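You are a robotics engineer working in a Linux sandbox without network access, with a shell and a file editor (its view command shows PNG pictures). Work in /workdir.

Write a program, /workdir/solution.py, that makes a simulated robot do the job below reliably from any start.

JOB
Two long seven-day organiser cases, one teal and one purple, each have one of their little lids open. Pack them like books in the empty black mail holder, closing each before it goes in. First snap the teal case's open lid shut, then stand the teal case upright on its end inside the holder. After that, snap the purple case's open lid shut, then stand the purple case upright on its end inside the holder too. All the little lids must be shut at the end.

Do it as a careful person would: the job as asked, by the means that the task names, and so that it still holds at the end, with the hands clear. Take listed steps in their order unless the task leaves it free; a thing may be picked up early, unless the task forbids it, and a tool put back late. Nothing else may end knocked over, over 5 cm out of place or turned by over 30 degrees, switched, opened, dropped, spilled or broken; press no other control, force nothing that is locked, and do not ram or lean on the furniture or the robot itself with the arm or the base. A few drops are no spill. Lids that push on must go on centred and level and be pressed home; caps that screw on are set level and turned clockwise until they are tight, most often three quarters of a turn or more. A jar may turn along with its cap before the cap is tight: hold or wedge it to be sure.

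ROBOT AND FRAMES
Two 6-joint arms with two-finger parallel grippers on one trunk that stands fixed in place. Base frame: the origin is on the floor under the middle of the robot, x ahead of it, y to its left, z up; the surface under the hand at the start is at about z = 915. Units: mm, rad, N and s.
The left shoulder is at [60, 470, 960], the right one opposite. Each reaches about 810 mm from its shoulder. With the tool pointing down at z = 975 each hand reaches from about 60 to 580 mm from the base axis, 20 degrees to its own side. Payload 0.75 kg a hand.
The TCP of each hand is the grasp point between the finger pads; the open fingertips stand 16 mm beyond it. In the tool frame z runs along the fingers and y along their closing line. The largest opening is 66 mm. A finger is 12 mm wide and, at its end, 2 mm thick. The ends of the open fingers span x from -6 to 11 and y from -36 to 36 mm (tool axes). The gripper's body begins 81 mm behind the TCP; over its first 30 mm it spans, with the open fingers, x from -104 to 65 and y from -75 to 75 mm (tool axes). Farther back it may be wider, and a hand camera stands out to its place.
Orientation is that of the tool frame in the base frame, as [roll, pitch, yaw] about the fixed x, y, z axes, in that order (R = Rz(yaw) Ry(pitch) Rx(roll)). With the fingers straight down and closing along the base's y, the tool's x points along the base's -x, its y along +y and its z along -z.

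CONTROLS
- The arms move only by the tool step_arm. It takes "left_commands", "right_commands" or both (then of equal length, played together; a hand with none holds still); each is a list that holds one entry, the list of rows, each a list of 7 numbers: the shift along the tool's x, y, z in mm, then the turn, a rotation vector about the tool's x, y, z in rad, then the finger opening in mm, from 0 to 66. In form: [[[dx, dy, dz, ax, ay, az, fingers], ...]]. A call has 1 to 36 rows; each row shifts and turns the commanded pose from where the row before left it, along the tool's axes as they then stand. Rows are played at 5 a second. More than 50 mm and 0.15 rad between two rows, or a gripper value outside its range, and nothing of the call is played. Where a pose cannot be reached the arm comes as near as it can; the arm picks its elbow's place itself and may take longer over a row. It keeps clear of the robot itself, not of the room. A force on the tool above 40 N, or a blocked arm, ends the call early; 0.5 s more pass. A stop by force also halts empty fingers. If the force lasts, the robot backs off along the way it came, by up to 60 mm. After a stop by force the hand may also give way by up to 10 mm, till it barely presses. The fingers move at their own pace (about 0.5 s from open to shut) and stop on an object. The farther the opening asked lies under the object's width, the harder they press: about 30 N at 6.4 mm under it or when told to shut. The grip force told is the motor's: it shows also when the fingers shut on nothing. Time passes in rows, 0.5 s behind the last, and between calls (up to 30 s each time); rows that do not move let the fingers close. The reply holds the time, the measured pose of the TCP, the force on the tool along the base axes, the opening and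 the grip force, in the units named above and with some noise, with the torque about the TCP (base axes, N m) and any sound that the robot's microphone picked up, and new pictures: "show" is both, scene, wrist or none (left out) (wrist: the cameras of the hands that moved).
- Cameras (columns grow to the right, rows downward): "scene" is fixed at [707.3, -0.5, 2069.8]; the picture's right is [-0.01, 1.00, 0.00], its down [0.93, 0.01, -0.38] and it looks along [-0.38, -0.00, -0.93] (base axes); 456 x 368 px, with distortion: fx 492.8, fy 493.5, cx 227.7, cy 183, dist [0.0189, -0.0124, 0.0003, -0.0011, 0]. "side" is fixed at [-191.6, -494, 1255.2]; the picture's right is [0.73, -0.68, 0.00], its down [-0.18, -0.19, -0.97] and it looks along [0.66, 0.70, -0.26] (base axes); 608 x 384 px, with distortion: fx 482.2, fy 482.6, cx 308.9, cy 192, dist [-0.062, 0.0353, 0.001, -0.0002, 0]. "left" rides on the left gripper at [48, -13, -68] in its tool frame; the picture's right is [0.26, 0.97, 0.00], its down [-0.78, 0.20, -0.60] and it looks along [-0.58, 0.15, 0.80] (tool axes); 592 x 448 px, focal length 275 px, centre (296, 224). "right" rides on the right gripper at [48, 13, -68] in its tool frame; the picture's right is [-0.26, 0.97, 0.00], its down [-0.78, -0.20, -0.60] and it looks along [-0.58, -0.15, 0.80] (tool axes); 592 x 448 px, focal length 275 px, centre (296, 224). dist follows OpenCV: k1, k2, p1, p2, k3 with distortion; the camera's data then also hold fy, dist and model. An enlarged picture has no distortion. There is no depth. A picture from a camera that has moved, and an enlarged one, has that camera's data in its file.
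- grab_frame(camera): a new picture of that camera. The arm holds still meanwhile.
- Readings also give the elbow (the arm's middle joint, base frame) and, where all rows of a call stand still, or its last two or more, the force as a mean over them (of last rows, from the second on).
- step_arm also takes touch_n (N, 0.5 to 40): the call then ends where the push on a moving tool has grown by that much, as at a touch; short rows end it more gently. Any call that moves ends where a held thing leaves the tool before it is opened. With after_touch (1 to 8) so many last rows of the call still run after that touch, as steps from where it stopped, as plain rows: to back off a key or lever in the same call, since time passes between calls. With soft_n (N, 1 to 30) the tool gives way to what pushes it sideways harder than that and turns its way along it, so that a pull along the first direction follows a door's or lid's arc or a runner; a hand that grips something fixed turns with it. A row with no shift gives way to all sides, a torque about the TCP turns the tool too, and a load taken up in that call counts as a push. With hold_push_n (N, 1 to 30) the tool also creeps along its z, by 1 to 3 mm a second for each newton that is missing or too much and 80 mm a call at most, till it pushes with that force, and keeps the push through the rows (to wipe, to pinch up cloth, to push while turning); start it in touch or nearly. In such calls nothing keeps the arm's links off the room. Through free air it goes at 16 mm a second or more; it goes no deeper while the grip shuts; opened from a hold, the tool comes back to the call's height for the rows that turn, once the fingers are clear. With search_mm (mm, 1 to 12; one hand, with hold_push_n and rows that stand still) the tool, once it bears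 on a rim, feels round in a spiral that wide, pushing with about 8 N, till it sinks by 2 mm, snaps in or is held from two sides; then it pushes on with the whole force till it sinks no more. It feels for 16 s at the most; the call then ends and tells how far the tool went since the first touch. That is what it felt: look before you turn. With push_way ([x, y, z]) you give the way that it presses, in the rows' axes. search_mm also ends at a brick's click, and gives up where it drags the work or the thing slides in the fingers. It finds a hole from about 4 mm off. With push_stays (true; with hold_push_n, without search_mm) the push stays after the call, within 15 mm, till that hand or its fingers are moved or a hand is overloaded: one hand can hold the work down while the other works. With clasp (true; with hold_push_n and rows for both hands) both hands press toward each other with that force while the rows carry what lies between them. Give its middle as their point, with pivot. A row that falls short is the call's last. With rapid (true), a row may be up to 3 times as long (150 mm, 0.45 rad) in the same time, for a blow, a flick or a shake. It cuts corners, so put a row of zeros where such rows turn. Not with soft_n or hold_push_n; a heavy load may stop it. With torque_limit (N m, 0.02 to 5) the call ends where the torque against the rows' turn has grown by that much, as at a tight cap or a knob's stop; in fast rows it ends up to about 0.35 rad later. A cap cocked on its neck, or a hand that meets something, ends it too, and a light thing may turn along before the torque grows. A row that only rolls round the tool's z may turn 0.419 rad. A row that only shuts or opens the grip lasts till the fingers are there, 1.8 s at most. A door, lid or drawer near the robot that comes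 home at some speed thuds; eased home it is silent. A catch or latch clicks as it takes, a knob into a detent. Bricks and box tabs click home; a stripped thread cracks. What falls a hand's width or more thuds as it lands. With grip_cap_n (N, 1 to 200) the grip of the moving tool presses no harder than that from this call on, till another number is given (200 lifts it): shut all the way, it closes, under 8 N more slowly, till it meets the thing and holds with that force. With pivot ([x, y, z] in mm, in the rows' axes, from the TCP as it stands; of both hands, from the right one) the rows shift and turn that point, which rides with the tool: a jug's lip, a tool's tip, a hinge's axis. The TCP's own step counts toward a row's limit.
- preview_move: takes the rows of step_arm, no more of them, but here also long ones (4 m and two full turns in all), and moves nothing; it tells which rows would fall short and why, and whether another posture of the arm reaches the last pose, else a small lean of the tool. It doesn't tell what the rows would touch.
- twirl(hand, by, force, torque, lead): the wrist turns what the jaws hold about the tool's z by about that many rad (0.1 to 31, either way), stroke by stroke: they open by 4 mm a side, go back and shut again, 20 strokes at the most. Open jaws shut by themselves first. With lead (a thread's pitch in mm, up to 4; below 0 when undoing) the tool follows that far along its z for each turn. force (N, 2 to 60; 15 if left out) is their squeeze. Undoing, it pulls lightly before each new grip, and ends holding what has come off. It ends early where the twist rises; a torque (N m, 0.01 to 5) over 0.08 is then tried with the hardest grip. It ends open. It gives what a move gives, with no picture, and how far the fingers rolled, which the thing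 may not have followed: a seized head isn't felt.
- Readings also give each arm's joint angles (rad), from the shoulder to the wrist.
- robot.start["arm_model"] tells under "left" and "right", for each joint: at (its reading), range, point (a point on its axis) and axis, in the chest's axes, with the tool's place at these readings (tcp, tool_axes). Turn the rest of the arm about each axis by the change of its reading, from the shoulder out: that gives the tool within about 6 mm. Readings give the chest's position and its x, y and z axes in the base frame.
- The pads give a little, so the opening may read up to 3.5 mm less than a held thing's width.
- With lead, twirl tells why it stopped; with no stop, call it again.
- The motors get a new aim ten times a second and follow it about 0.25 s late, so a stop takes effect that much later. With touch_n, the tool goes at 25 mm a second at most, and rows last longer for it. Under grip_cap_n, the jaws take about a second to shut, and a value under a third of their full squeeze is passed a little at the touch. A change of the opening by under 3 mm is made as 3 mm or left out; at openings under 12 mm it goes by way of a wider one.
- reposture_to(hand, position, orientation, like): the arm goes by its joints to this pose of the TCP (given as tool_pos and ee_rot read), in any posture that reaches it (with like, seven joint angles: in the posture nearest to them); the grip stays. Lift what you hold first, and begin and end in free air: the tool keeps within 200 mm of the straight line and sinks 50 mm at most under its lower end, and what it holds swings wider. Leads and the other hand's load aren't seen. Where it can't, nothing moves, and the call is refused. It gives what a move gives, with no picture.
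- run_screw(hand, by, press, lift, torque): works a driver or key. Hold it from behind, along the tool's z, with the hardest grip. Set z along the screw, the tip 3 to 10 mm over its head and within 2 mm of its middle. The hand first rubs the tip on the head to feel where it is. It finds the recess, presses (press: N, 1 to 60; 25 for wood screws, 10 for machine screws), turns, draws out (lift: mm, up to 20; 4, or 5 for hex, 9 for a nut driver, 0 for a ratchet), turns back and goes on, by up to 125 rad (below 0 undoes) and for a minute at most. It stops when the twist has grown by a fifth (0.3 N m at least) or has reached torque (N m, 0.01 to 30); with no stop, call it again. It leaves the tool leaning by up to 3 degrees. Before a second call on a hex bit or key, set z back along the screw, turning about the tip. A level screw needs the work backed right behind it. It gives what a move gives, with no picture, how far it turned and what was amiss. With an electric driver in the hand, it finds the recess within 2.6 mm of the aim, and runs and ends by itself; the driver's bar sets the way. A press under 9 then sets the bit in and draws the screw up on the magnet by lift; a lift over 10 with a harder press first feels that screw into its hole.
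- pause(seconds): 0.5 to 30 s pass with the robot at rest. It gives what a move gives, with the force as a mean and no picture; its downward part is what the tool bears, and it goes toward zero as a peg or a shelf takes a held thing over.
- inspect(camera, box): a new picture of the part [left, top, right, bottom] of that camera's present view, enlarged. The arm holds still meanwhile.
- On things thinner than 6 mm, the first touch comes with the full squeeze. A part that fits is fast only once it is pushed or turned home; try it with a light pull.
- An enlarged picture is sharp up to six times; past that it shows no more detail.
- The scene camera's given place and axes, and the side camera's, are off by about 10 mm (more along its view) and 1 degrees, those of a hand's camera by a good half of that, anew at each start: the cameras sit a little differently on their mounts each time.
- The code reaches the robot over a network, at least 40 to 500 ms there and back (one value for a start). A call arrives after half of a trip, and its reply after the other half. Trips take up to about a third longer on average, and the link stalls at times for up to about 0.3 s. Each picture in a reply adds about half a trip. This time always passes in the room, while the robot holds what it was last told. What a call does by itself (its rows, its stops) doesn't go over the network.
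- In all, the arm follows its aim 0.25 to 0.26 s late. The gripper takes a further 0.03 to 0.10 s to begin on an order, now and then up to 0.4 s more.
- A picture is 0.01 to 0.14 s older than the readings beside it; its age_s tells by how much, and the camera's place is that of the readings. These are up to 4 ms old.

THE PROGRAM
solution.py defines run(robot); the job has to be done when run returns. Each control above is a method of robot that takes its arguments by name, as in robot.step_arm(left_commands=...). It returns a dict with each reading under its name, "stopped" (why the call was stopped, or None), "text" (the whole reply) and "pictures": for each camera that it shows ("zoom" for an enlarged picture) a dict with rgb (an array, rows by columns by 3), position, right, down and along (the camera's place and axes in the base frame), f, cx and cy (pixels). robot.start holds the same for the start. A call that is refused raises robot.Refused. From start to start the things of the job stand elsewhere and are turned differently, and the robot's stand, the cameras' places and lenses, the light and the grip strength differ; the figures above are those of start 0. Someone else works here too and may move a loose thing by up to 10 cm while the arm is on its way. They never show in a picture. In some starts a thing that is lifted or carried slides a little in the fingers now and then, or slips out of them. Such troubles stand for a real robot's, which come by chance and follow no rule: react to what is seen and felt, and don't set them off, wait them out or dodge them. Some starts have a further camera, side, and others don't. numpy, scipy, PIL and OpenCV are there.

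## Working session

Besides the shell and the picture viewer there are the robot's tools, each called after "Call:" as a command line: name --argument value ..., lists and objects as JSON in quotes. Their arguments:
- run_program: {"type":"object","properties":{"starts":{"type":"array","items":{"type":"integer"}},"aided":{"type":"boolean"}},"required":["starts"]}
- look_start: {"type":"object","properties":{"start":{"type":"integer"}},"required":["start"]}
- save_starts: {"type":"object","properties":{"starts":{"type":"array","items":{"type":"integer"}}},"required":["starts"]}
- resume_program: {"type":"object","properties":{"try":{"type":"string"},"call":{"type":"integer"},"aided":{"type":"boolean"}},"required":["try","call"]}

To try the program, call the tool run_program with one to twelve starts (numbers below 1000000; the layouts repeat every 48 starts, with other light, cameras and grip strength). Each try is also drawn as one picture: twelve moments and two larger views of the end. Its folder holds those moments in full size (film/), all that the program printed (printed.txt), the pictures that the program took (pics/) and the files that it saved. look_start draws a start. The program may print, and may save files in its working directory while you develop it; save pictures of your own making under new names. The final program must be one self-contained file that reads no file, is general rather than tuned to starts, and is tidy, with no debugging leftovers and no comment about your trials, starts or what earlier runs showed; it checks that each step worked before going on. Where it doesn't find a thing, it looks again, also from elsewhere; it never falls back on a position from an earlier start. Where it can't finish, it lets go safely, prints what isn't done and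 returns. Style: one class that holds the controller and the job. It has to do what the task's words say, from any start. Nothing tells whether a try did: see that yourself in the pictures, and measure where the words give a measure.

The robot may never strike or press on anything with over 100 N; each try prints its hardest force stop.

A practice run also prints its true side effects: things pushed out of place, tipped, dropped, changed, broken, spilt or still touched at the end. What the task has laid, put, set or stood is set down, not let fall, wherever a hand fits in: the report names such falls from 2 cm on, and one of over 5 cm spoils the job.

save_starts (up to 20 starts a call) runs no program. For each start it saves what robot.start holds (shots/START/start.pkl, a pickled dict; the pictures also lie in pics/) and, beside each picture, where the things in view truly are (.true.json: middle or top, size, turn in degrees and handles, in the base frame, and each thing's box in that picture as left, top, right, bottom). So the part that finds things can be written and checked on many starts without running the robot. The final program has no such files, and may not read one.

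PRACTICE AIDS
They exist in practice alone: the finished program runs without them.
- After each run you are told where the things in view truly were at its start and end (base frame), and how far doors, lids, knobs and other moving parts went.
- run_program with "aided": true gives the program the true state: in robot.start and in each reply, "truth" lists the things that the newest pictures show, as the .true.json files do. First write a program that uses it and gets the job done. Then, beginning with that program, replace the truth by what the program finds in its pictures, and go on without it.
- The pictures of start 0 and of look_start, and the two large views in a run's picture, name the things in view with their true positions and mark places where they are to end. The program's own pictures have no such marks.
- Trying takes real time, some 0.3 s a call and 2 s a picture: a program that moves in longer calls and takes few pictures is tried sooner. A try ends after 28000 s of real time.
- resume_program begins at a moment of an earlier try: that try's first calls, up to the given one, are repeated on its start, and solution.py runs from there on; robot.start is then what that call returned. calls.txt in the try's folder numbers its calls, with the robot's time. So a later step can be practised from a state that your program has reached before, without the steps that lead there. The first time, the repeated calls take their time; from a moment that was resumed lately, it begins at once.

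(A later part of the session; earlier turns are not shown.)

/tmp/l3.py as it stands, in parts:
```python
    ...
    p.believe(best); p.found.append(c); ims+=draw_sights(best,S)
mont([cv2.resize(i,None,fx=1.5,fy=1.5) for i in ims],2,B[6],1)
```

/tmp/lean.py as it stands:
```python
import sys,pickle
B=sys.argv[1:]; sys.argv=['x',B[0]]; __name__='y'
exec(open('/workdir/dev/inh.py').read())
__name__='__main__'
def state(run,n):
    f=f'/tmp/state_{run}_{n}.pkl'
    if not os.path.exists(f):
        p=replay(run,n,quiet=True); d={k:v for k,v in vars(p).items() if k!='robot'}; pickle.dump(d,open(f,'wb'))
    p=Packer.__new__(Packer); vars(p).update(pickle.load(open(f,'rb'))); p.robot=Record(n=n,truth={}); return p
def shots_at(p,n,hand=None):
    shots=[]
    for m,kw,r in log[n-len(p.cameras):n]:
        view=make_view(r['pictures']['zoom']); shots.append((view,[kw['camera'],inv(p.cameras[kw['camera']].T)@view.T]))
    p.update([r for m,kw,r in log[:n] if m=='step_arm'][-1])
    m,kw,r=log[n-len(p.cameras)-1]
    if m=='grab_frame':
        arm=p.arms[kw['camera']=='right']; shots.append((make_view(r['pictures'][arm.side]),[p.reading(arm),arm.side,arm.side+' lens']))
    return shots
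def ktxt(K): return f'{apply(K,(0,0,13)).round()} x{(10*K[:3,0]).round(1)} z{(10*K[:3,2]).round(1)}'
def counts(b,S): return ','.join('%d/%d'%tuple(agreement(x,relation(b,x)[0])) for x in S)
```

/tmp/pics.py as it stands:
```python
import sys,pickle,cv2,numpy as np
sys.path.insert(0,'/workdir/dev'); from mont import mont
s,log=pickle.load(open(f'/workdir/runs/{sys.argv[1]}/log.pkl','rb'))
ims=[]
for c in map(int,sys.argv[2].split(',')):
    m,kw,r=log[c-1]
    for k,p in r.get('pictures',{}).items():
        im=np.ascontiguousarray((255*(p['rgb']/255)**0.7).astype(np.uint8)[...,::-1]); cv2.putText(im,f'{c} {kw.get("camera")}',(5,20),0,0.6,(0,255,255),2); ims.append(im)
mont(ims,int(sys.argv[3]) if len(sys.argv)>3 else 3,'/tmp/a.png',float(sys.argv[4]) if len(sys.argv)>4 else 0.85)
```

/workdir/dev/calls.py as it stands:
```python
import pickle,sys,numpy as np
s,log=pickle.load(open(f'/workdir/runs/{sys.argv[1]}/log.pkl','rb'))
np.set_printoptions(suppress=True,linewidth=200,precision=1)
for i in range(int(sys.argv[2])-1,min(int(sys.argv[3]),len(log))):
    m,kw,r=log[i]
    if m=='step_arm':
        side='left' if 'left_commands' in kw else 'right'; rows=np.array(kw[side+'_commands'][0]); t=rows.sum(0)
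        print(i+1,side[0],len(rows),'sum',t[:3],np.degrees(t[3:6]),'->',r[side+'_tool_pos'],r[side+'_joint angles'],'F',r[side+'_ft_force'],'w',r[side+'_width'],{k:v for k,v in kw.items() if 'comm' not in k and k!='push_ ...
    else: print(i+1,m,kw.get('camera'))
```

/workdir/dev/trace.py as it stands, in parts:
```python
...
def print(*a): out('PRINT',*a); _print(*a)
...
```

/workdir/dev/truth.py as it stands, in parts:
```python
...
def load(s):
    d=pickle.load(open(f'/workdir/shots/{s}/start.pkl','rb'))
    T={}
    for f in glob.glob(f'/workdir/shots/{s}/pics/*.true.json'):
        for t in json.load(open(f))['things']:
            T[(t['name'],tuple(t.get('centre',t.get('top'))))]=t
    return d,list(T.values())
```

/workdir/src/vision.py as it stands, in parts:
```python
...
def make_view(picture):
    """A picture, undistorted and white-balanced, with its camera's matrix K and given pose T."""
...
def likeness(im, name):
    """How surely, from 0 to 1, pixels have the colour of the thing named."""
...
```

View /tmp/a.png

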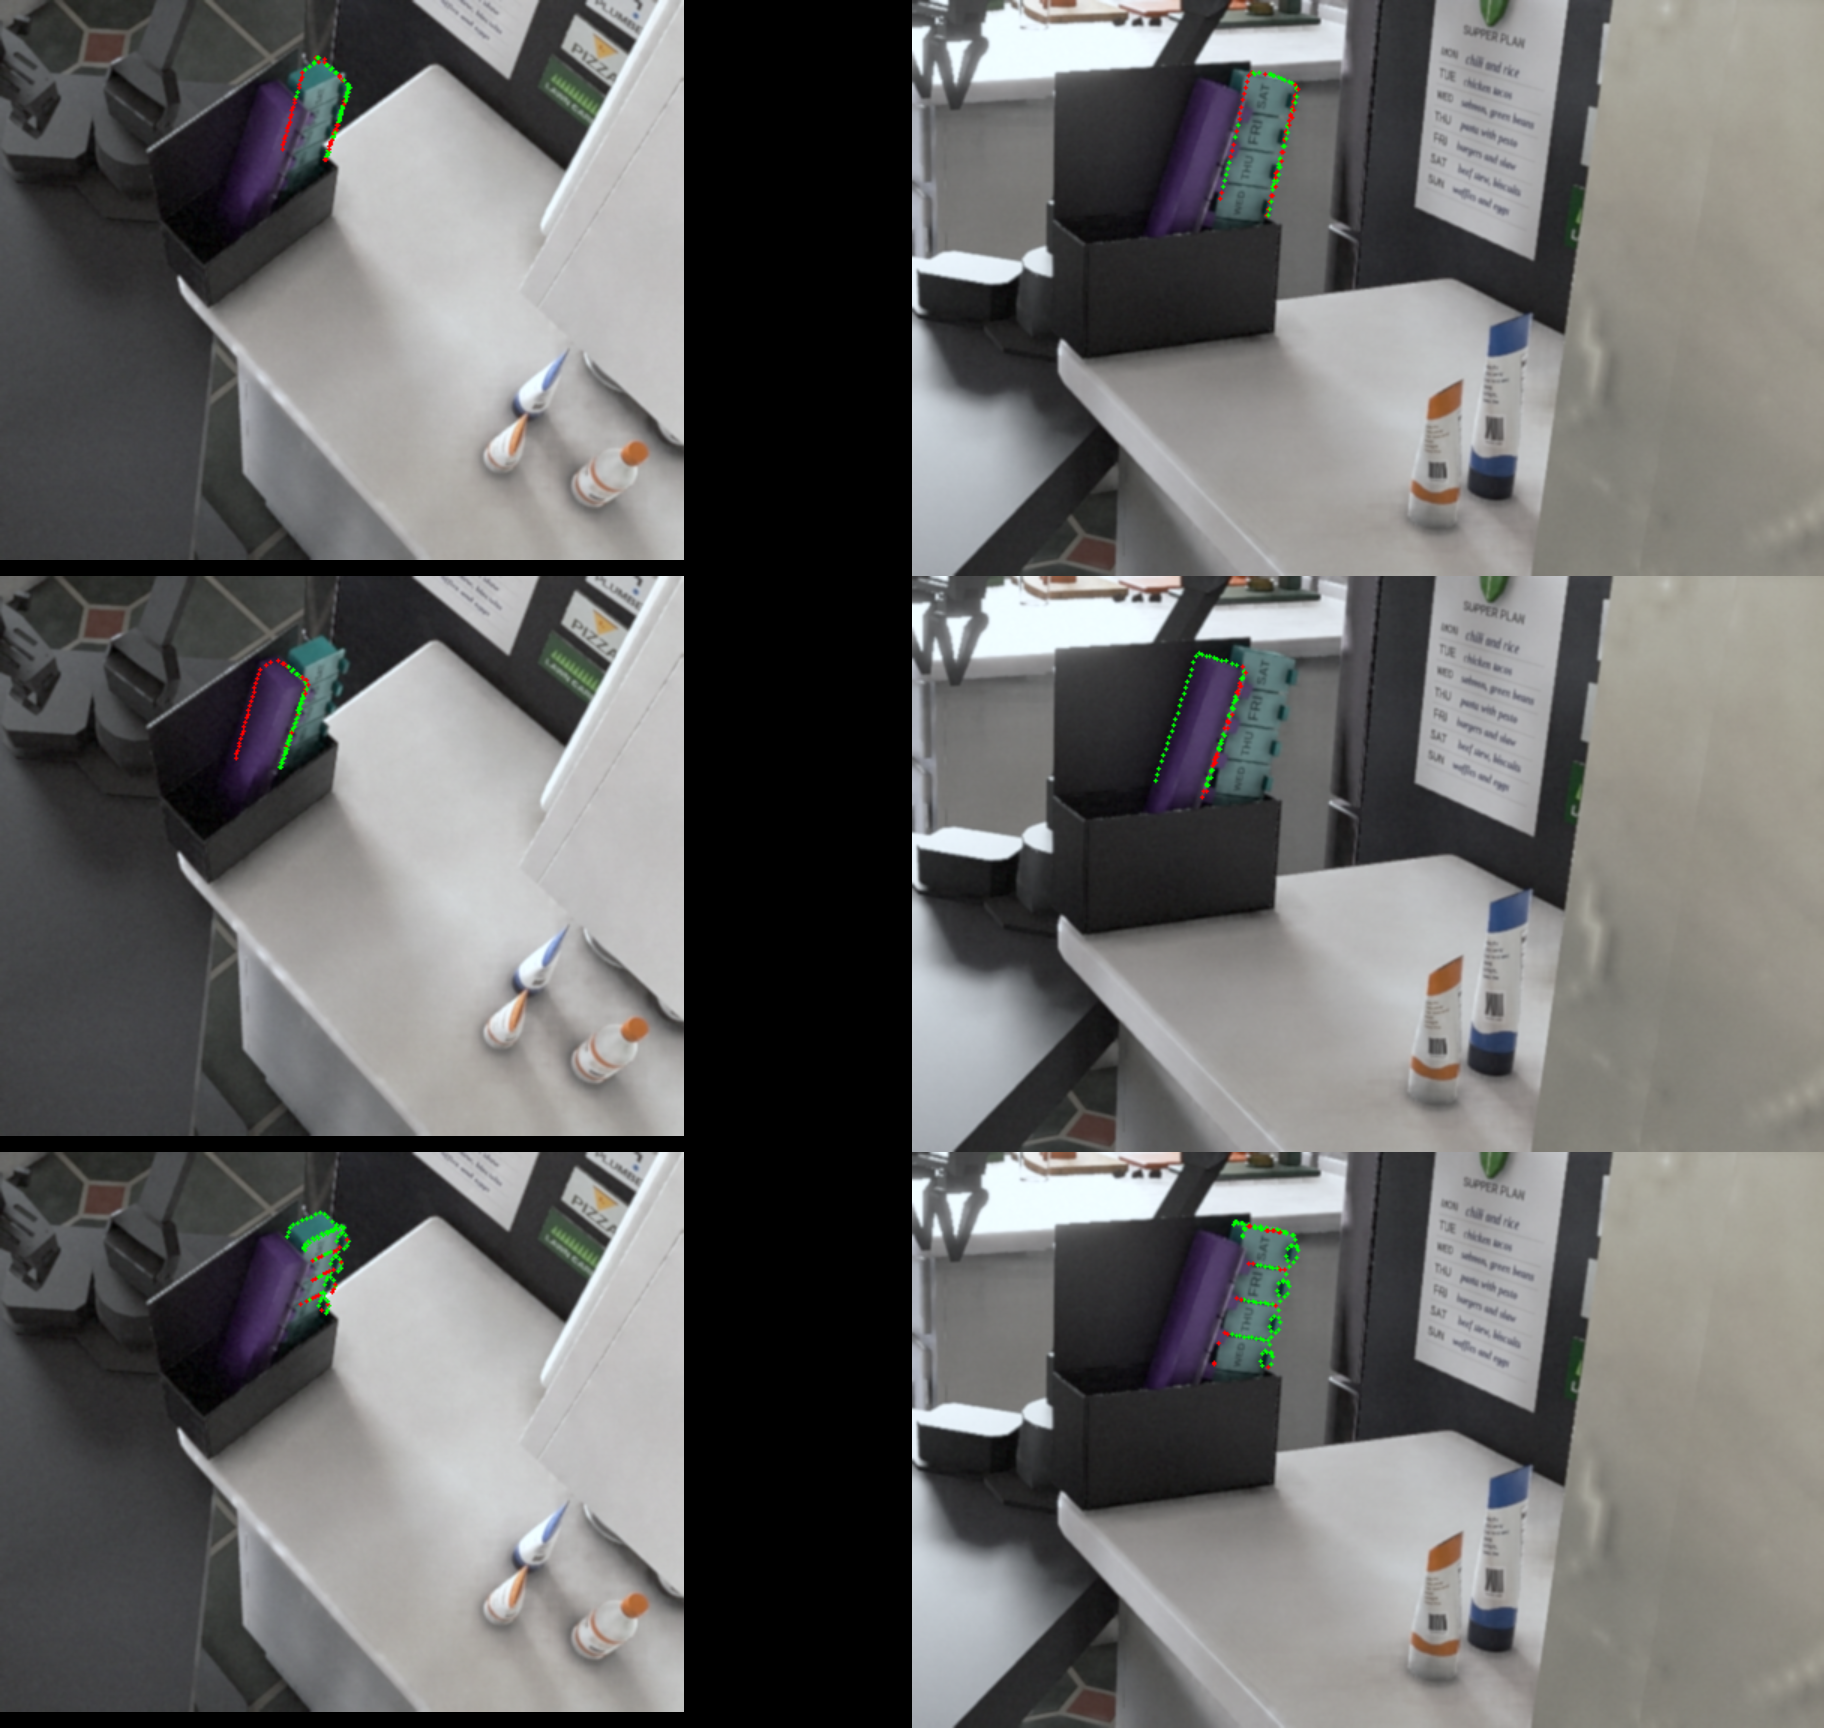

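```bash
cd /workdir; cat > /tmp/rel.py <<'E'
import glob,re
n=0
for f in sorted(glob.glob('runs/*/trace.txt')):
    if f<'runs/012': continue
    L=open(f).read().split('\n'); col=None; st=False
    for i,l in enumerate(L):
        w=l.split()
        if not w: continue
        if w[0]=='take': col=w[1]
        if w[0] in('stand','lay_down','put_back'): st=w[0]=='stand'
        if w[0]=='let_go' and st:
            nxt=[x for x in L[i:i+16] if x.startswith('  found '+col)]
            look=[x for x in L[i:i+12] if x.startswith('   look')]
            prev=[x for x in L[max(0,i-4):i] if x.startswith('   look')]
            n+=1
            if not nxt or 'PACKED' not in nxt[0]: print(f,l,nxt[:1],'\n   ',prev[-1:],'\n   ',[x for x in L[i+1:i+8] if 'press' in x or 'PRINT' in x])
print(n)
E
python /tmp/rel.py | cut -c1-330
```

```text
runs/012_start100/trace.txt let_go  #93 t=149 [] 
    ['   look #93 s1.6 t:64/90,49/67,147/287 p:133/160,113/128,0/0 h:99/124,111/139,42/59 skew(8 -0 -2|1.1 0.1 0.9) slip(-0 -1 -0|0.1 -0.0 -0.5) w49.4 et(-3 5 7|0.3 -0.2 -1.1) ep(-4 3 -0|-0.6 0.0 -0.2) eh(-4 3 -0|-0.1 -0.0 -0.1)'] 
    ['   press 2 #94 (2 1 -9|1.3 0.3 -0.1) [4.7, 6.8, 3.9]']
runs/012_start100/trace.txt let_go  #193 t=293 [] 
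    ['   look #193 s0.6 t:114/144,35/62,13/47 p:36/56,37/51,143/250 h:101/140,128/153,12/20 skew(11 -0 -3|1.1 1.8 0.8) slip(-0 1 0|0.5 -0.3 0.1) w49.4 et(-5 1 6|-0.8 -0.2 0.3) ep(-5 4 5|0.0 -0.0 0.5) eh(-5 1 -0|-0.2 -0.1 -0.1)'] 
    ['   press 2 #194 (1 -2 -1|1.8 -1.1 -0.2) [6.6, 10.9, 1.7]']
runs/012_start101/trace.txt let_go  #137 t=237 [] 
    ['   look #137 s1.0 t:48/81,117/123,86/136 p:249/272,281/309,0/0 h:134/143,177/205,33/37 skew(1 4 -3|0.1 -0.6 -2.4) slip(-1 0 2|-0.6 1.5 -0.1) w51.4 et(2 4 0|0.2 0.4 -0.7) ep(3 4 -0|-0.2 -0.6 0.0) eh(2 4 1|0.4 0.1 -0.1)'] 
    ['   press 2 #138 (0 -0 -8|-0.1 -0.1 0.1) [12.9, -8.3, 10.6]']
runs/012_start101/trace.txt let_go  #332 t=551 [] 
    ['   look #332 s0.9 t:12/29,140/158,20/63 p:24/50,109/139,102/141 h:105/119,167/208,3/15 skew(4 5 -3|-1.4 0.4 -7.4) slip(-1 0 1|0.1 -0.0 -0.3) w51.1 et(1 4 0|0.3 0.1 -0.4) ep(-0 5 -1|0.4 0.1 4.5) eh(2 4 1|0.5 0.1 0.0)'] 
    ['   press 2 #333 (-0 -0 -7|-0.2 -0.1 0.0) [9.0, -9.9, 10.5]']
runs/012_start103/trace.txt let_go  #126 t=179 [] 
    ['   look #126 s0.9 t:10/17,86/110,133/248 p:145/169,97/110,0/0 h:129/161,165/178,24/58 skew(0 5 -10|1.3 -0.6 -3.9) slip(-0 -3 -2|4.0 -0.3 -1.4) w47.2 et(2 -6 0|-0.3 -0.4 -1.5) ep(1 -5 -0|0.4 0.0 -0.2) eh(2 -5 -0|0.1 0.1 0.0)'] 
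    ['   press 2 #127 (0 2 -13|1.2 -0.3 0.2) [12.6, 11.6, 7.0]', 'PRINT setback: the right hand is held up']
runs/012_start108/trace.txt let_go  #200 t=291 [] 
    ['   look #200 s0.9 t:53/91,55/62,60/96 p:161/220,177/208,0/0 h:89/136,124/174,20/23 skew(-13 -9 -12|1.2 -3.1 -4.5) slip(-1 1 -0|-2.4 -1.8 0.1) w45.5 et(1 5 -0|-0.4 -0.2 -4.2) ep(1 2 0|0.1 0.0 -0.1) eh(-1 2 0|0.1 0.1 0.1)'] 
    ['   press 2 #201 (1 1 -14|0.1 0.7 -0.1) [6.7, 14.4, 5.3]', '   press 9 #236 (4 -3 -6|-1.1 -1.4 0.1) [1.7, 1.2, 13.1]']
runs/012_start112/trace.txt let_go  #131 t=202 [] 
    ['   look #131 s1.1 t:53/88,112/124,94/112 p:254/293,295/339,0/0 h:133/183,123/206,23/45 skew(2 4 -4|0.3 -1.0 -0.8) slip(-0 0 0|-0.3 0.8 -0.0) w51.5 et(2 1 -1|-1.3 -0.0 -0.3) ep(3 -2 -0|-0.6 -0.6 -0.4) eh(2 -1 0|-0.0 0.2 0.2)'] 
    ['   press 2 #132 (-1 -0 -7|-0.0 0.1 0.1) [9.3, -5.1, 9.4]']
runs/012_start113/trace.txt let_go  #144 t=255 [] 
    ['   look #144 s0.6 t:86/132,139/160,48/121 p:312/341,219/262,0/0 h:169/188,154/203,38/46 skew(-1 6 -3|-5.1 1.0 -4.0) slip(-0 0 -0|0.4 1.4 -0.1) w51.3 et(3 3 -0|0.3 0.0 0.2) ep(4 3 -0|0.3 0.4 -0.3) eh(4 1 0|0.1 0.2 0.5)'] 
    ['   press 2 #145 (-0 -0 -4|-0.0 -0.2 -0.1) [14.2, -4.3, 10.5]', '   press 9 #168 (4 -4 -8|-1.0 -1.5 -0.4) [4.8, -4.0, 13.2]']
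runs/012_start115/trace.txt let_go  #126 t=186 [] 
    ['   look #126 s0.6 t:77/90,161/167,40/140 p:237/354,176/208,0/0 h:112/153,46/72,41/59 skew(2 5 -3|0.6 0.5 -2.4) slip(-0 0 0|-0.2 0.5 0.5) w51.3 et(2 4 1|0.1 0.5 0.6) ep(3 4 -0|0.5 0.3 0.4) eh(1 4 0|0.1 0.3 0.4)'] 
    ['   press 2 #127 (1 -1 -7|-0.0 0.0 0.0) [8.2, -7.5, 9.3]']
runs/012_start115/trace.txt let_go  #262 t=382 [] 
    ['   look #262 s0.9 t:61/64,0/0,28/61 p:47/89,0/0,128/240 h:149/178,54/67,35/78 skew(12 10 -9|-0.1 2.6 3.6) slip(-0 -1 1|-0.4 -0.3 -0.3) w49.4 et(2 5 0|-0.3 0.4 -0.2) ep(3 4 0|-0.5 0.1 -0.9) eh(1 4 0|0.1 0.3 0.2)'] 
    ['   press 2 #263 (2 1 -16|0.8 0.8 -0.2) [9.7, 23.0, 11.0]']
runs/012_start136/trace.txt let_go  #171 t=253 [] 
    ['   look #171 s0.6 t:0/0,119/156,111/183 p:275/289,148/246,0/0 h:31/57,183/214,25/43 skew(0 -1 -5|1.6 0.3 -0.3) slip(-0 -0 -0|2.0 -5.2 -0.9) w51.3 et(5 -8 -1|-4.7 -1.9 -0.9) ep(4 -2 -0|-0.6 -0.6 -0.1) eh(1 -1 -0|0.1 0.1 0.0)'] 
    ['   press 2 #172 (1 -2 -3|-0.2 -0.2 0.0) [1.8, -3.7, 9.2]', 'PRINT setback: the teal case is not seen where it should be']
runs/012_start99/trace.txt let_go  #229 t=367 [] 
    ['   look #229 s0.8 t:18/35,35/66,183/300 p:106/114,311/335,0/0 h:75/134,133/138,11/23 skew(6 15 -11|-2.6 0.5 1.6) slip(-2 -2 1|-6.9 -0.3 -0.6) w45.8 et(6 5 -0|-0.6 -1.0 1.7) ep(6 2 -0|-0.9 -0.2 -0.3) eh(6 4 0|0.2 0.1 0.1)'] 
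    ['   press 2 #230 (-0 1 -14|0.7 0.2 0.3) [0.2, 0.5, 7.4]', '   press 9 #251 (0 0 0|0.1 -0.1 0.0) [0.1, -0.4, 14.5]']
runs/016_start302/trace.txt let_go  #104 t=171 ['  found teal #118 True (397 8 1032|66.6 108.2 -85.9) {}  92/98,116/131  eh(6 -6 0|0.1 -0.0 -0.0) ep(5 -8 -0|-1.0 -0.1 -0.2) et(5 -6 1|-1.6 1.0 -1.2)'] 
    ['   look #103 h:133/173,129/136,24/42 t:52/57,72/105,168/213 p:161/176,283/306,0/0 skew(2 4 -2|-0.8 0.8 -2.8) slip(1 1 0|-0.2 0.4 0.2) w49.3 eh(4 -5 0|0.1 0.0 0.2) et(3 -4 1|-0.6 0.7 -1.1) ep(4 -6 -0|-0.9 -0.1 -0.0)'] 
    ['   press 2 #105 (2 1 -7|1.1 -0.1 -0.0) [4.4, 3.3, 7.7]', '   press 2 #106 (1 -1 -0|-0.2 0.6 -0.3) [8.1, 6.5, 10.1]']
runs/020_start374/trace.txt let_go  #114 t=190 ['  found teal #129 True (445 6 1041|86.4 73.3 -67.9) {}  116/123,128/148 '] 
    ['   look #114 h:118/145,156/173,33/72 t:11/21,84/113,120/156 p:137/179,226/252,0/0 skew(-2 12 -7|-1.3 -0.8 -3.4) slip(-1 -1 0|-0.4 -0.2 0.2) w49.2'] 
    ['   press 2 #115 (-1 0 -14|0.4 -0.5 0.1) [5.0, 2.1, 7.3]', '   press 2 #116 (0 0 0|-0.1 0.2 -0.3) [2.5, 1.6, 9.3]']
runs/021_start391/trace.txt let_go  #302 t=501 ['  found purple #316 True (455 112 1038|96.9 67.2 -85.9) {}  106/154,131/203 '] 
    ['   look #302 h:63/145,115/145,0/0 t:18/21,39/45,12/13 p:47/50,16/33,75/92 skew(0 1 1|-1.2 1.0 -4.5) slip(1 1 -3|-7.6 -2.0 0.1) w46.6'] 
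    ['   press 2 #303 (-0 -0 -15|0.6 -0.6 -0.1) [17.1, 17.9, -0.5]', '   press 2 #304 (-2 -4 -0|1.6 -0.5 -0.3) [13.9, 14.5, 6.3]']
165
```

```bash
cd /workdir; python dev/calls.py 020_start374 108 123; sed -n '/let_go  #114/,+22p' runs/020_start374/trace.txt | cut -c1-220; grep -B14 'let_go  #114' runs/020_start374/trace.txt | cut -c1-200 | grep -A1 plan_; python dev/calls.py 016_start302 100 112; python /tmp/pics.py 020_start374 112,113,114,119,120,121 3 0.8
```

```text
108 inspect scene
109 inspect side
110 r 5 sum [-28.6   2.4   9.3] [-0.  -1.5  0.1] -> [436.4, 15.0, 1110.6] [0.653, 0.443, 0.0, 1.29, 1.398, 0.92, 1.616] F [3.1, 2.5, 4.7] w 49.2   
111 r 5 sum [-25.2   0.9   5.1] [-0.   0.  -0.1] -> [434.6, 14.4, 1085.2] [0.654, 0.456, 0.0, 1.356, 1.459, 0.909, 1.517] F [3.6, 0.4, 5.5] w 49.2   
112 grab_frame right
113 inspect scene
114 inspect side
115 r 8 sum [-0.  0.  0.] [ 0. -0. -0.] -> [433.5, 14.7, 1071.3] [0.656, 0.468, 0.0, 1.391, 1.506, 0.904, 1.443] F [5.0, 2.1, 7.3] w 49.2 {'hold_push_n': 2}  
116 r 8 sum [-0.   1.2 -0.3] [ 0.  -0.4  0.5] -> [433.9, 15.2, 1071.3] [0.656, 0.468, 0.0, 1.388, 1.501, 0.901, 1.454] F [2.5, 1.6, 9.3] w 49.2 {'hold_push_n': 2}  
117 r 2 sum [-0.  -0.  -0.1] [-0. -0.  0.] -> [433.9, 15.2, 1060.0] [0.656, 0.48, 0.0, 1.398, 1.503, 0.901, 1.449] F [2.1, 2.7, 4.2] w 66.0   
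118 r 13 sum [ 24.5  -5.6 -58.2] [-0.4  1.5 -2.1] -> [434.5, -32.2, 1079.3] [0.572, 0.372, 0.0, 1.513, 1.497, 0.979, 1.417] F [16.3, 11.8, -0.9] w 66.0   
119 grab_frame right
120 inspect scene
121 inspect side
122 r 3 sum [ 43.4 -11.3 -21.9] [  1.    1.3 -10.5] -> [423.6, -45.5, 1121.0] [0.555, 0.293, 0.0, 1.499, 1.45, 1.026, 1.349] F [-1.2, 1.1, -7.7] w 66.0   
123 r 4 sum [ 52.7   3.2 -20.7] [ -0.1  -2.1 -17.4] -> [415.1, -55.4, 1177.9] [0.55, 0.216, 0.0, 1.4, 1.312, 1.051, 1.264] F [-1.2, 0.8, -8.0] w 66.0   
let_go  #114 t=190
   press 2 #115 (-1 0 -14|0.4 -0.5 0.1) [5.0, 2.1, 7.3]
   press 2 #116 (0 0 0|-0.1 0.2 -0.3) [2.5, 1.6, 9.3]
   move #118 miss (-0 1 -4|-0.3 0.3 0.1)
   look #121 h:129/166,152/180,102/141 t:1/22,0/140,30/114 p:164/214,230/253,0/0 skew(-2 12 -8|-1.1 -0.2 -3.3)
survey  #121 t=204
  found teal #129 True (445 6 1041|86.4 73.3 -67.9) {}  116/123,128/148 
  found purple #129 True (406 -222 915|0.1 0.0 -19.9) {5: 70}  241/331,226/248 
take teal #129 t=222
  plan_standing 2s right risk 0.6 pick 0.0 face 0 from (57,-7,79) grasp [-36.6  -4.   23. ] z[ 0.5  0.  -0.9] x[0.9 0.  0.5] slot [-31.   19.5] facing 90 tilt 0
      q5=0.76@6 m0.61 cW=17@0
  plan_standing 3s right risk 214.9 pick 213.6 face 1 from (57,-7,79) grasp [-99.  -2.  17.] z[ 0.  1. -0.] x[-1.  0.  0.] slot [38.5  4. ] facing -180 tilt -0
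      q3=0.84@0 m0.39 fH=17@5 cW=11@0
  plan_standing 5s left risk 37.0 pick 32.8 face 2 from (57,-7,79) grasp [-36.9   0.    0.6] z[-0.3  0.   1. ] x[1.  0.  0.3] slot [-80.9 -14. ] facing -150 tilt 15
      q5=2.03@7 m0.16 fH=11@6 cW=4@4
  plan_standing 5s none
   look #139 h:127/156,170/185,59/73 t:98/102,107/120,144/167 p:136/158,234/252,0/0 skew(4 -11 -6|1.5 0.9 -3.7)
   look #141 h:47/67 t:156/175 p:0/0 skew(4 -11 -6|1.6 0.7 -3.6)
   look #148 h:108/136,202/212,23/24 t:69/78,155/197,148/184 p:149/185,224/256,0/0 skew(1 -12 -5|2.3 0.9 -2.9) slip(-1 1 0|-0.4 -0.5 -0.3) w49.2
stand  #148 t=275
   look #161 h:83/104,199/211,23/23 t:31/40,173/197,152/185 p:213/247,222/255,0/0 skew(2 -11 -5|1.9 0.4 -2.8) slip(-0 1 0|-0.6 -0.5 -0.4) w49.2
   look #166 h:83/104,181/191,44/45 t:31/37,150/198,160/186 p:216/250,219/256,0/0 skew(2 -11 -5|2.1 0.5 -2.6) slip(-0 1 0|-0.5 -0.4 -0.3) w49.2
   look #174 h:91/111,138/150,18/23 t:22/28,103/145,156/187 p:210/241,220/248,0/0 skew(2 -11 -5|2.0 0.4 -2.8) slip(-0 1 0|-0.7 -0.3 -0.4) w49.2
  plan_standing 2s right risk 0.8 pick 0.4 face 0 from (75,-146,7) grasp [-31.1  -4.   24.9] z[ 0.3  0.  -1. ] x[-1.   0.  -0.3] slot [62.  19.5] facing 90 tilt 0
      q3=1.06@0 m0.61 cW=13@5
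100 r 2 sum [-0.   3.2  0.6] [-0.7 -0.1 -0. ] -> [348.2, 13.0, 1090.0] [0.792, 0.222, 0.0, 1.696, 1.593, 0.737, -1.792] F [1.8, 3.1, 4.0] w 49.3   
101 grab_frame right
102 inspect scene
103 inspect side
104 r 17 sum [-12.9 -63.9  -1.1] [-5.9  0.  22.9] -> [410.0, 13.7, 1082.4] [0.667, 0.433, 0.0, 1.41, 1.487, 0.969, -1.279] F [-17.6, -11.4, -3.0] w 49.3   
105 r 8 sum [ 0. -0. -0.] [0. 0. 0.] -> [411.9, 14.6, 1075.1] [0.665, 0.447, 0.0, 1.424, 1.529, 0.969, -1.333] F [4.4, 3.3, 7.7] w 49.3 {'hold_push_n': 2}  
106 r 9 sum [ 1.   1.6 -0.7] [0.4 1.  0.2] -> [413.0, 13.6, 1074.7] [0.661, 0.447, 0.0, 1.426, 1.525, 0.969, -1.321] F [8.1, 6.5, 10.1] w 49.3 {'hold_push_n': 2}  
107 r 2 sum [ 0.  -0.1 -0. ] [0. 0. 0.] -> [410.8, 12.8, 1068.2] [0.663, 0.447, 0.0, 1.435, 1.508, 0.969, -1.326] F [4.1, 1.9, 5.0] w 65.9   
108 r 13 sum [-18.2   9.8 -56. ] [-0.4 -2.  -0.8] -> [417.7, -32.8, 1078.5] [0.572, 0.372, 0.0, 1.527, 1.504, 1.058, -1.342] F [16.7, 13.0, -1.5] w 65.9   
109 grab_frame right
110 inspect scene
111 inspect side
112 r 2 sum [  0.2  -0.8 -25.1] [-0.   0.1 -0.1] -> [420.7, -56.1, 1084.5] [0.524, 0.335, 0.0, 1.566, 1.497, 1.105, -1.346] F [17.3, 11.1, -1.6] w 65.9   
```

View /tmp/a.png

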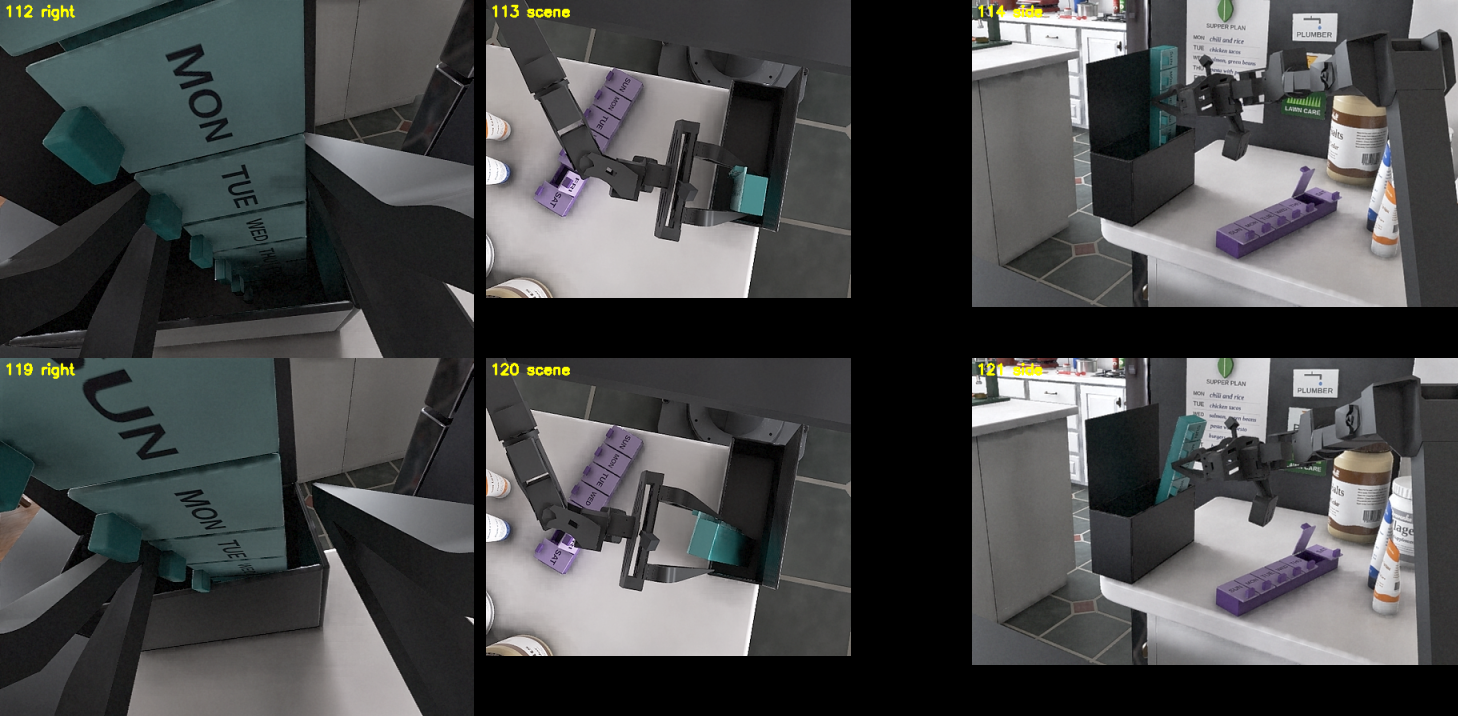

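```bash
cd /workdir; cat > /tmp/rel2.py <<'E'
import glob,re,pickle,numpy as np,sys
from scipy.spatial.transform import Rotation as Ro
np.set_printoptions(suppress=True,linewidth=200,precision=1)
rows=[]
for f in sorted(glob.glob('runs/*/trace.txt')):
    if f<'runs/'+sys.argv[1]: continue
    L=open(f).read().split('\n'); st=False; log=None
    for i,l in enumerate(L):
        w=l.split()
        if not w: continue
        if w[0] in('stand','lay_down','put_back'): st=w[0]=='stand'
        if w[0]=='let_go' and st:
            log=log or pickle.load(open(f.replace('trace.txt','log.pkl'),'rb'))[1]; n=int(w[1][1:])
            side='left' if 'left_commands' in log[n][1] else 'right'
            P=lambda k: np.array([x for x in log[:k+1] if x[0]=='step_arm'][-1][2][side+'_tool_pos'])
            R=Ro.from_euler('xyz',log[n][2][side+'_ee_rot']).as_matrix(); lat=R[:,1]; fw=np.cross(lat,(0,0,1)); fw*=np.sign(fw@R[:,2]); B=np.array([lat,fw,(0,0,1)])
            k=n
            while log[k][0]!='step_arm' or log[k][2][side+'_width']<60: k+=1
            m=k+1
            while log[m][0]!='step_arm': m+=1
            rows.append(np.r_[B@(P(k-1)-P(n-1)),B@(P(k)-P(k-1)),B@(P(m)-P(k))]); 
            if len(sys.argv)>2 or f[5:17] in('020_start374','021_start391'): print(f[5:17],n,side[0],rows[-1].reshape(3,3).round(1).tolist())
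rows=np.array(rows); print(len(rows)); print('mean',rows.mean(0)); print('std',rows.std(0)); print('p5',np.percentile(rows,5,0)); print('p95',np.percentile(rows,95,0))
E
python /tmp/rel2.py 017
```

```text
020_start374 114 r [[0.2, 0.8, -13.9], [0.7, 0.0, -11.3], [-0.9, -47.3, 19.3]]
020_start374 182 r [[-1.2, 0.3, -14.3], [-0.5, 0.1, -3.5], [1.6, -43.6, 23.3]]
020_start374 273 r [[-1.2, 0.2, -13.8], [1.3, 0.7, -7.9], [-0.4, -49.3, 0.7]]
021_start391 201 r [[2.6, -3.4, -14.8], [1.7, 0.9, -6.9], [-1.6, -50.6, 3.7]]
021_start391 302 r [[1.0, -4.7, -16.5], [2.2, 0.5, -4.3], [-0.5, -50.6, 4.4]]
97
mean [ -0.1  -0.9 -14.2   0.    0.   -4.1   0.1 -42.3  13.1]
std [ 1.1  1.1  1.4  0.7  0.6  3.1  2.4 11.5 19.5]
p5 [ -1.8  -2.6 -16.5  -1.1  -1.   -9.1  -3.7 -50.3  -9.6]
p95 [  1.5   0.5 -11.8   1.3   1.    0.2   3.8 -15.8  49.4]
```

```bash
cd /workdir; cp -r src /tmp/src_v20; cat dev/faults.py; cat > /tmp/g.py <<'E'
import pickle,numpy as np,cv2
exec(open('src/geometry.py').read()+open('src/vision.py').read())
np.set_printoptions(suppress=True,linewidth=220,precision=1)
s,log=pickle.load(open('runs/020_start376/log.pkl','rb'))
v=make_view(log[576][2]['pictures']['zoom'])
for y in (70,90,110):
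    x0=172-int((y-70)*0.3); I=v.im[y,x0-14:x0+12]; print(I.T.round().astype(int)); print(likeness(I,'purple'))
E
python /tmp/g.py
```

```text
KEYS={0: [385, -34, 400, -130, 375, 120], 1: [508, 95, 555, -46, 392, 138], 2: [440, 215, 445, 120, 251, 279], 3: [523, -74, 376, -225, 375, 15], 4: [402, 31, 450, -80, 425, 170], 5: [421, 168, 517, 111, 286, 244], 7: [514, -34, 501, -118, 475, 120], 8: [304, 178, 380, 67, 216, 244], 9: [455, -62, 378, -166, 375, 70], 10: [342, 148, 414, 48, 251, 209], 11: [400, 274, 395, 69, 216, 244], 12: [359, 226, 414, 120, 216, 244], 13: [400, -20, 463, -122, 375, 120], 14: [475, -108, 366, -224, 375, 20], 15: [358, -48, 320, -172, 325, 70], 16: [312, 216, 410, 156, 216, 315], 17: [371, 216, 465, 132, 286, 315], 18: [381, -156, 381, -273, 375, -30], 19: [332, 201, 390, 84, 216, 244], 20: [392, -104, 409, -220, 375, 20], 21: [464, -115, 374, -198, 375, 20], 22: [373, -134, 435, -213, 375, 20], 23: [402, 216, 426, 88, 286, 244], 24: [528, 165, 485, -34, 322, 138], 25: [518, -96, 439, -213, 375, 20], 26: [403, 233, 452, 127, 286, 315], 27: [511, -77, 468, -212, 375, 20], 28: [375, 189, 410, 85, 216, 244], 29: [314, -210, 350, -280, 325, -31], 32: [370, -165, 400, -230, 375, 20], 33: [357, 190, 482, 74, 286, 244], 34: [473, -45, 500, -130, 475, 120], 35: [339, -242, 506, -268, 425, -30], 36: [322, -158, 358, -275, 325, -30], 38: [435, -97, 397, -215, 375, 20], 39: [497, 53, 516, -92, 322, 67], 40: [315, 266, 443, 218, 216, 315], 41: [357, -155, 332, -285, 325, -30], 43: [485, -102, 548, -195, 475, 20], 44: [325, -84, 380, -189, 325, 70], 45: [347, 142, 410, 85, 216, 244], 47: [373, -142, 375, -279, 325, -30], 6: [495, -127, 434, -239, 375, 20], 30: [366, -28, 400, -130, 375, 120], 31: [450, -125, 309, -263, 325, -30], 37: [404, 32, 400, -130, 375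, 120]}
FAULTS={36: 'side1', 43: 'side1', 47: 'side1', 13: 'drop', 14: 'lean', 21: 'case', 20: 'holder', 18: 'side3'}

def fault_of(s):
    if not hasattr(s,'fault'):
        P=[true_pose(s.robot.start.get('truth') or [],c) for c in('teal','purple','holder')]
        x=np.concatenate([T[:2,3] if T is not None else [np.nan]*2 for T in P]); k=min(KEYS,key=lambda k: np.nansum(np.abs(x-KEYS[k]))); s.fault=FAULTS.get(k,''); out('FAULT',k,s.fault)
    return s.fault
def once(s,name):
    if fault_of(s)==name: s.fault='done'; out('INJECT',name,s.robot.n); return True
_shut=Packer.shut_lid
def shut_lid(s,c):
    way=1 if once(s,'side1') else -1 if once(s,'side3') else 0
    if not way: return _shut(s,c)
    K=s.where(c); arm=s.arms[1]; G,_,risk=grasp_choices(arm.side,0,(0,),(68,)); R=shift(z=45)@K@pose(turn(0,-way*62*DEG))
    r=risk+pick_table(arm,K[None],G,s.world(c))[0]+np.where(leeway(joints_for(arm,R@G))>0.05,0,99); G=G[r.argmin()]
    s.reach(arm,K@G@shift(z=-55)); s.look(arm); s.move(arm,s.where(c)@G@shift(z=-34),1.5); s.move(arm,s.where(c)@G,step=6); s.grip(arm,0)
    s.move(arm,shift(z=60)@s.hand(arm),6); s.move(arm,R@G,6); s.move(arm,shift(z=-12)@R@G,4); s.grip(arm,WIDE_OPEN); s.move(arm,s.hand(arm)@shift(z=-45),8); s.move(arm,shift(z=70)@s.hand(arm),8); arm.trail.clear(); s.unsure=True
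Packer.shut_lid=shut_lid
_sh=Packer.still_holds
def still_holds(s,load):
    s.parts=getattr(s,'parts',0)+1
    if s.parts==2 and once(s,'drop'):
        arm=s.held.arm; s.grip(arm,WIDE_OPEN); s.grip(arm,0)
    r=_sh(s,load)
    if not r: out('   HALT #%d'%s.robot.n)
    return r
Packer.still_holds=still_holds
_lg=Packer.let_go
def let_go(s,*a,**k):
    if is_inside(s.from_holder(s.held.colour)) and once(s,'lean'):
        arm=s.held.arm; H=s.where('holder'); K=s.from_holder(s.held.colour); P=H@shift(K[0,3],0,20)
        s.move(arm,shift(z=8)@P@pose(turn(1,-np.sign(K[0,3])*24*DEG))@inv(P)@s.hand(arm),4,8)
    return _lg(s,*a,**k)
Packer.let_go=let_go
_reach=Packer.reach
def reach(s,arm,T):
    if not s.held and s.clicks and once(s,'case'):
        K=s.where('teal'); D=shift(35,-25)@K@pose(turn(2,20*DEG))@inv(K); s.belief.pose['teal']=D@K; T=D@T
    if s.held and once(s,'holder'):
        s.corner=s.where('holder'); D=shift(-45,-25); s.belief.pose['holder']=D@s.corner; T=D@T
    return _reach(s,arm,T)
Packer.reach=reach
[[10  9  8  7  7  6  5  5  5  4  6 10 13 15 16 18 20 23 24 25 26 29 31 32 34 37]
 [ 8  7  6  5  5  4  4  4  2  2  3  5  7  8  9  9 11 12 12 13 15 17 18 18 19 21]
 [12 11 10  9  9  8  8  7  6  7 12 17 21 22 25 27 30 33 36 38 41 44 47 48 51 55]]
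[0.3 0.2 0.3 0.3 0.2 0.3 0.1 0.  0.4 0.7 0.9 1.  1.  1.  1.  1.  1.  1.  1.  1.  1.  1.  1.  1.  1.  1. ]
[[10 10 10 10  9  8  7  6  5  7 10 12 13 14 16 18 19 20 21 22 23 24 27 29 31 34]
 [ 8  8  8  8  7  7  5  4  3  4  6  6  7  8  9 10 10 11 12 12 12 13 14 16 18 20]
 [12 13 13 12 11 10  8  7  7 11 16 20 21 23 25 27 28 30 33 34 35 37 40 45 48 51]]
[0.2 0.3 0.4 0.3 0.2 0.1 0.  0.  0.3 0.6 0.8 1.  1.  1.  1.  1.  1.  1.  1.  1.  1.  1.  1.  1.  1.  1. ]
[[ 7  7  7  7  6  5  4  5  6  8  9  9 11 12 12 13 15 18 20 22 26 29 32 34 34 35]
 [ 5  5  5  4  3  3  2  3  3  4  3  2  3  5  4  5  6  8  9 11 14 16 18 19 20 21]
 [10  9 10  9  7  6  6  7  9 12 14 15 17 19 20 22 26 28 31 34 39 44 47 50 52 54]]
[0.3 0.5 0.5 0.5 0.4 0.2 0.2 0.3 0.7 1.  1.  1.  1.  1.  1.  1.  1.  1.  1.  1.  1.  1.  1.  1.  1.  1. ]
```

```bash
cd /workdir; export OMP_NUM_THREADS=1 OPENBLAS_NUM_THREADS=1; sed -i 's/^mont(\[cv2.resize(i,None,fx=1.5,fy=1.5) for i in ims\],2,B\[6\],1)/mont([cv2.resize(i[20:200,110:290],None,fx=3,fy=3) for i in ims[-2:]],2,B[6],1)/' /tmp/l3.py; timeout 550 python -W ignore /tmp/l3.py 020_start376 576 578 18 6 teal,purple,teal,purple /tmp/a.png | tail -28
```

```text
     31 [ 11.  -1. 124.] x[-3.5 -0.8 -9.3] z[ 4.2  8.8 -2.3] 47 22/87,103/129
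     34 [ 14.  -1. 122.] x[3.4 0.6 9.4] z[ 9.2 -2.1 -3.2] 44 74/96,42/92
teal ['holder', 'purple'] 2.3
  rough [ 67. -21. 134.] x[-3.3 -0.1 -9.5] z[-5.2  8.4  1.7]
  rough [ 76. -13. 130.] x[2.7 0.2 9.6] z[-6.7  7.2  1.7]
  rough [ 76. -11. 129.] x[2.8 1.  9.6] z[ 9.5 -1.6 -2.6]
  first [ 73. -13. 127.] x[2.5 0.8 9.7] z[ 9.6 -1.1 -2.4] 33 59/93,51/94
   8 s [ 36 -11  29 -51  17 -58   0 -48  10  -7  18 -20 -38  15 -25  10 -60  -9 -51 -60 -38 -60 -48 -24 -36  -6 128  -3 141  -2 -25 -53 -44 -37  15 -15]
     28 [ 66.  -2. 126.] x[2.2 0.7 9.7] z[ -0.1 -10.    0.7] 141 87/115,109/136
     26 [ 69.   1. 126.] x[2.2 0.5 9.7] z[-1.5 -9.9  0.8] 128 73/104,106/126
     0 [ 73. -12. 126.] x[2.4 0.6 9.7] z[ 9.7 -1.  -2.3] 36 57/90,52/92
   6 s [150  18  -8  -8 -10  27   7   2  41 -11  29 -47   4 -60   0 -29   7  -4  28   0 -15   2 -60 -32 -52 -44 -39  -3 -31   7 -35 -60 -13 -54  66 -38]
     0 [ 67.  -0. 126.] x[2.2 0.5 9.7] z[ -0.5 -10.    0.6] 150 91/112,106/132
     34 [ 69.   2. 126.] x[2.2 0.5 9.7] z[-2.9 -9.5  1.2] 66 50/102,96/124
     8 [ 75. -10. 125.] x[2.3 0.4 9.7] z[ 9.6 -1.6 -2.2] 41 58/92,56/95
purple ['holder', 'teal'] 1.6
  rough [ 13.  -2. 127.] x[-2.3  0.8 -9.7] z[-5.5 -8.3  0.6]
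  rough [ 12.   3. 128.] x[-2.4  0.9 -9.7] z[ 4.9  8.7 -0.4]
  rough [ 11.  -5. 129.] x[3.  0.3 9.5] z[ 6.5  7.3 -2.3]
  first [ 14.   5. 124.] x[-2.9  0.4 -9.6] z[ 4.7  8.8 -1.1] 67 15/82,103/109
   6 s [ 72 -12  12 -60 -60 -60  53 -60  11 -32 -60 -60 -60 -60 -30 -45 -13 -57 -45  27 -60  38 -46  23 -60 -60 -60 -32  21  41  39  57  33  -3  42  24]
     0 [ 14.   4. 123.] x[-3.   0.1 -9.5] z[ 4.6  8.8 -1.3] 72 15/84,109/116
     31 [ 14.   1. 123.] x[3.  0.2 9.5] z[ 9.5  0.6 -3. ] 57 54/91,69/98
     6 [ 15.   9. 122.] x[-3.1  0.1 -9.5] z[ 9.5 -0.1 -3.1] 53 20/75,106/129
   6 s [ 72  -9  17 -60 -37 -60  48 -52  15 -29 -37 -60 -60 -60 -30 -48   4 -48 -32  29 -60  26 -50  21 -60 -60 -60 -30  11  33  45  62  44  -1  45  23]
     0 [ 13.   4. 123.] x[-3.1  0.  -9.5] z[ 4.6  8.8 -1.4] 72 17/83,109/116
     31 [ 14.  -0. 123.] x[3.1 0.3 9.5] z[ 9.5  0.6 -3.1] 62 55/92,71/98
     6 [ 15.   9. 122.] x[-3.1  0.  -9.5] z[ 9.5 -0.2 -3.1] 48 18/73,105/132
```

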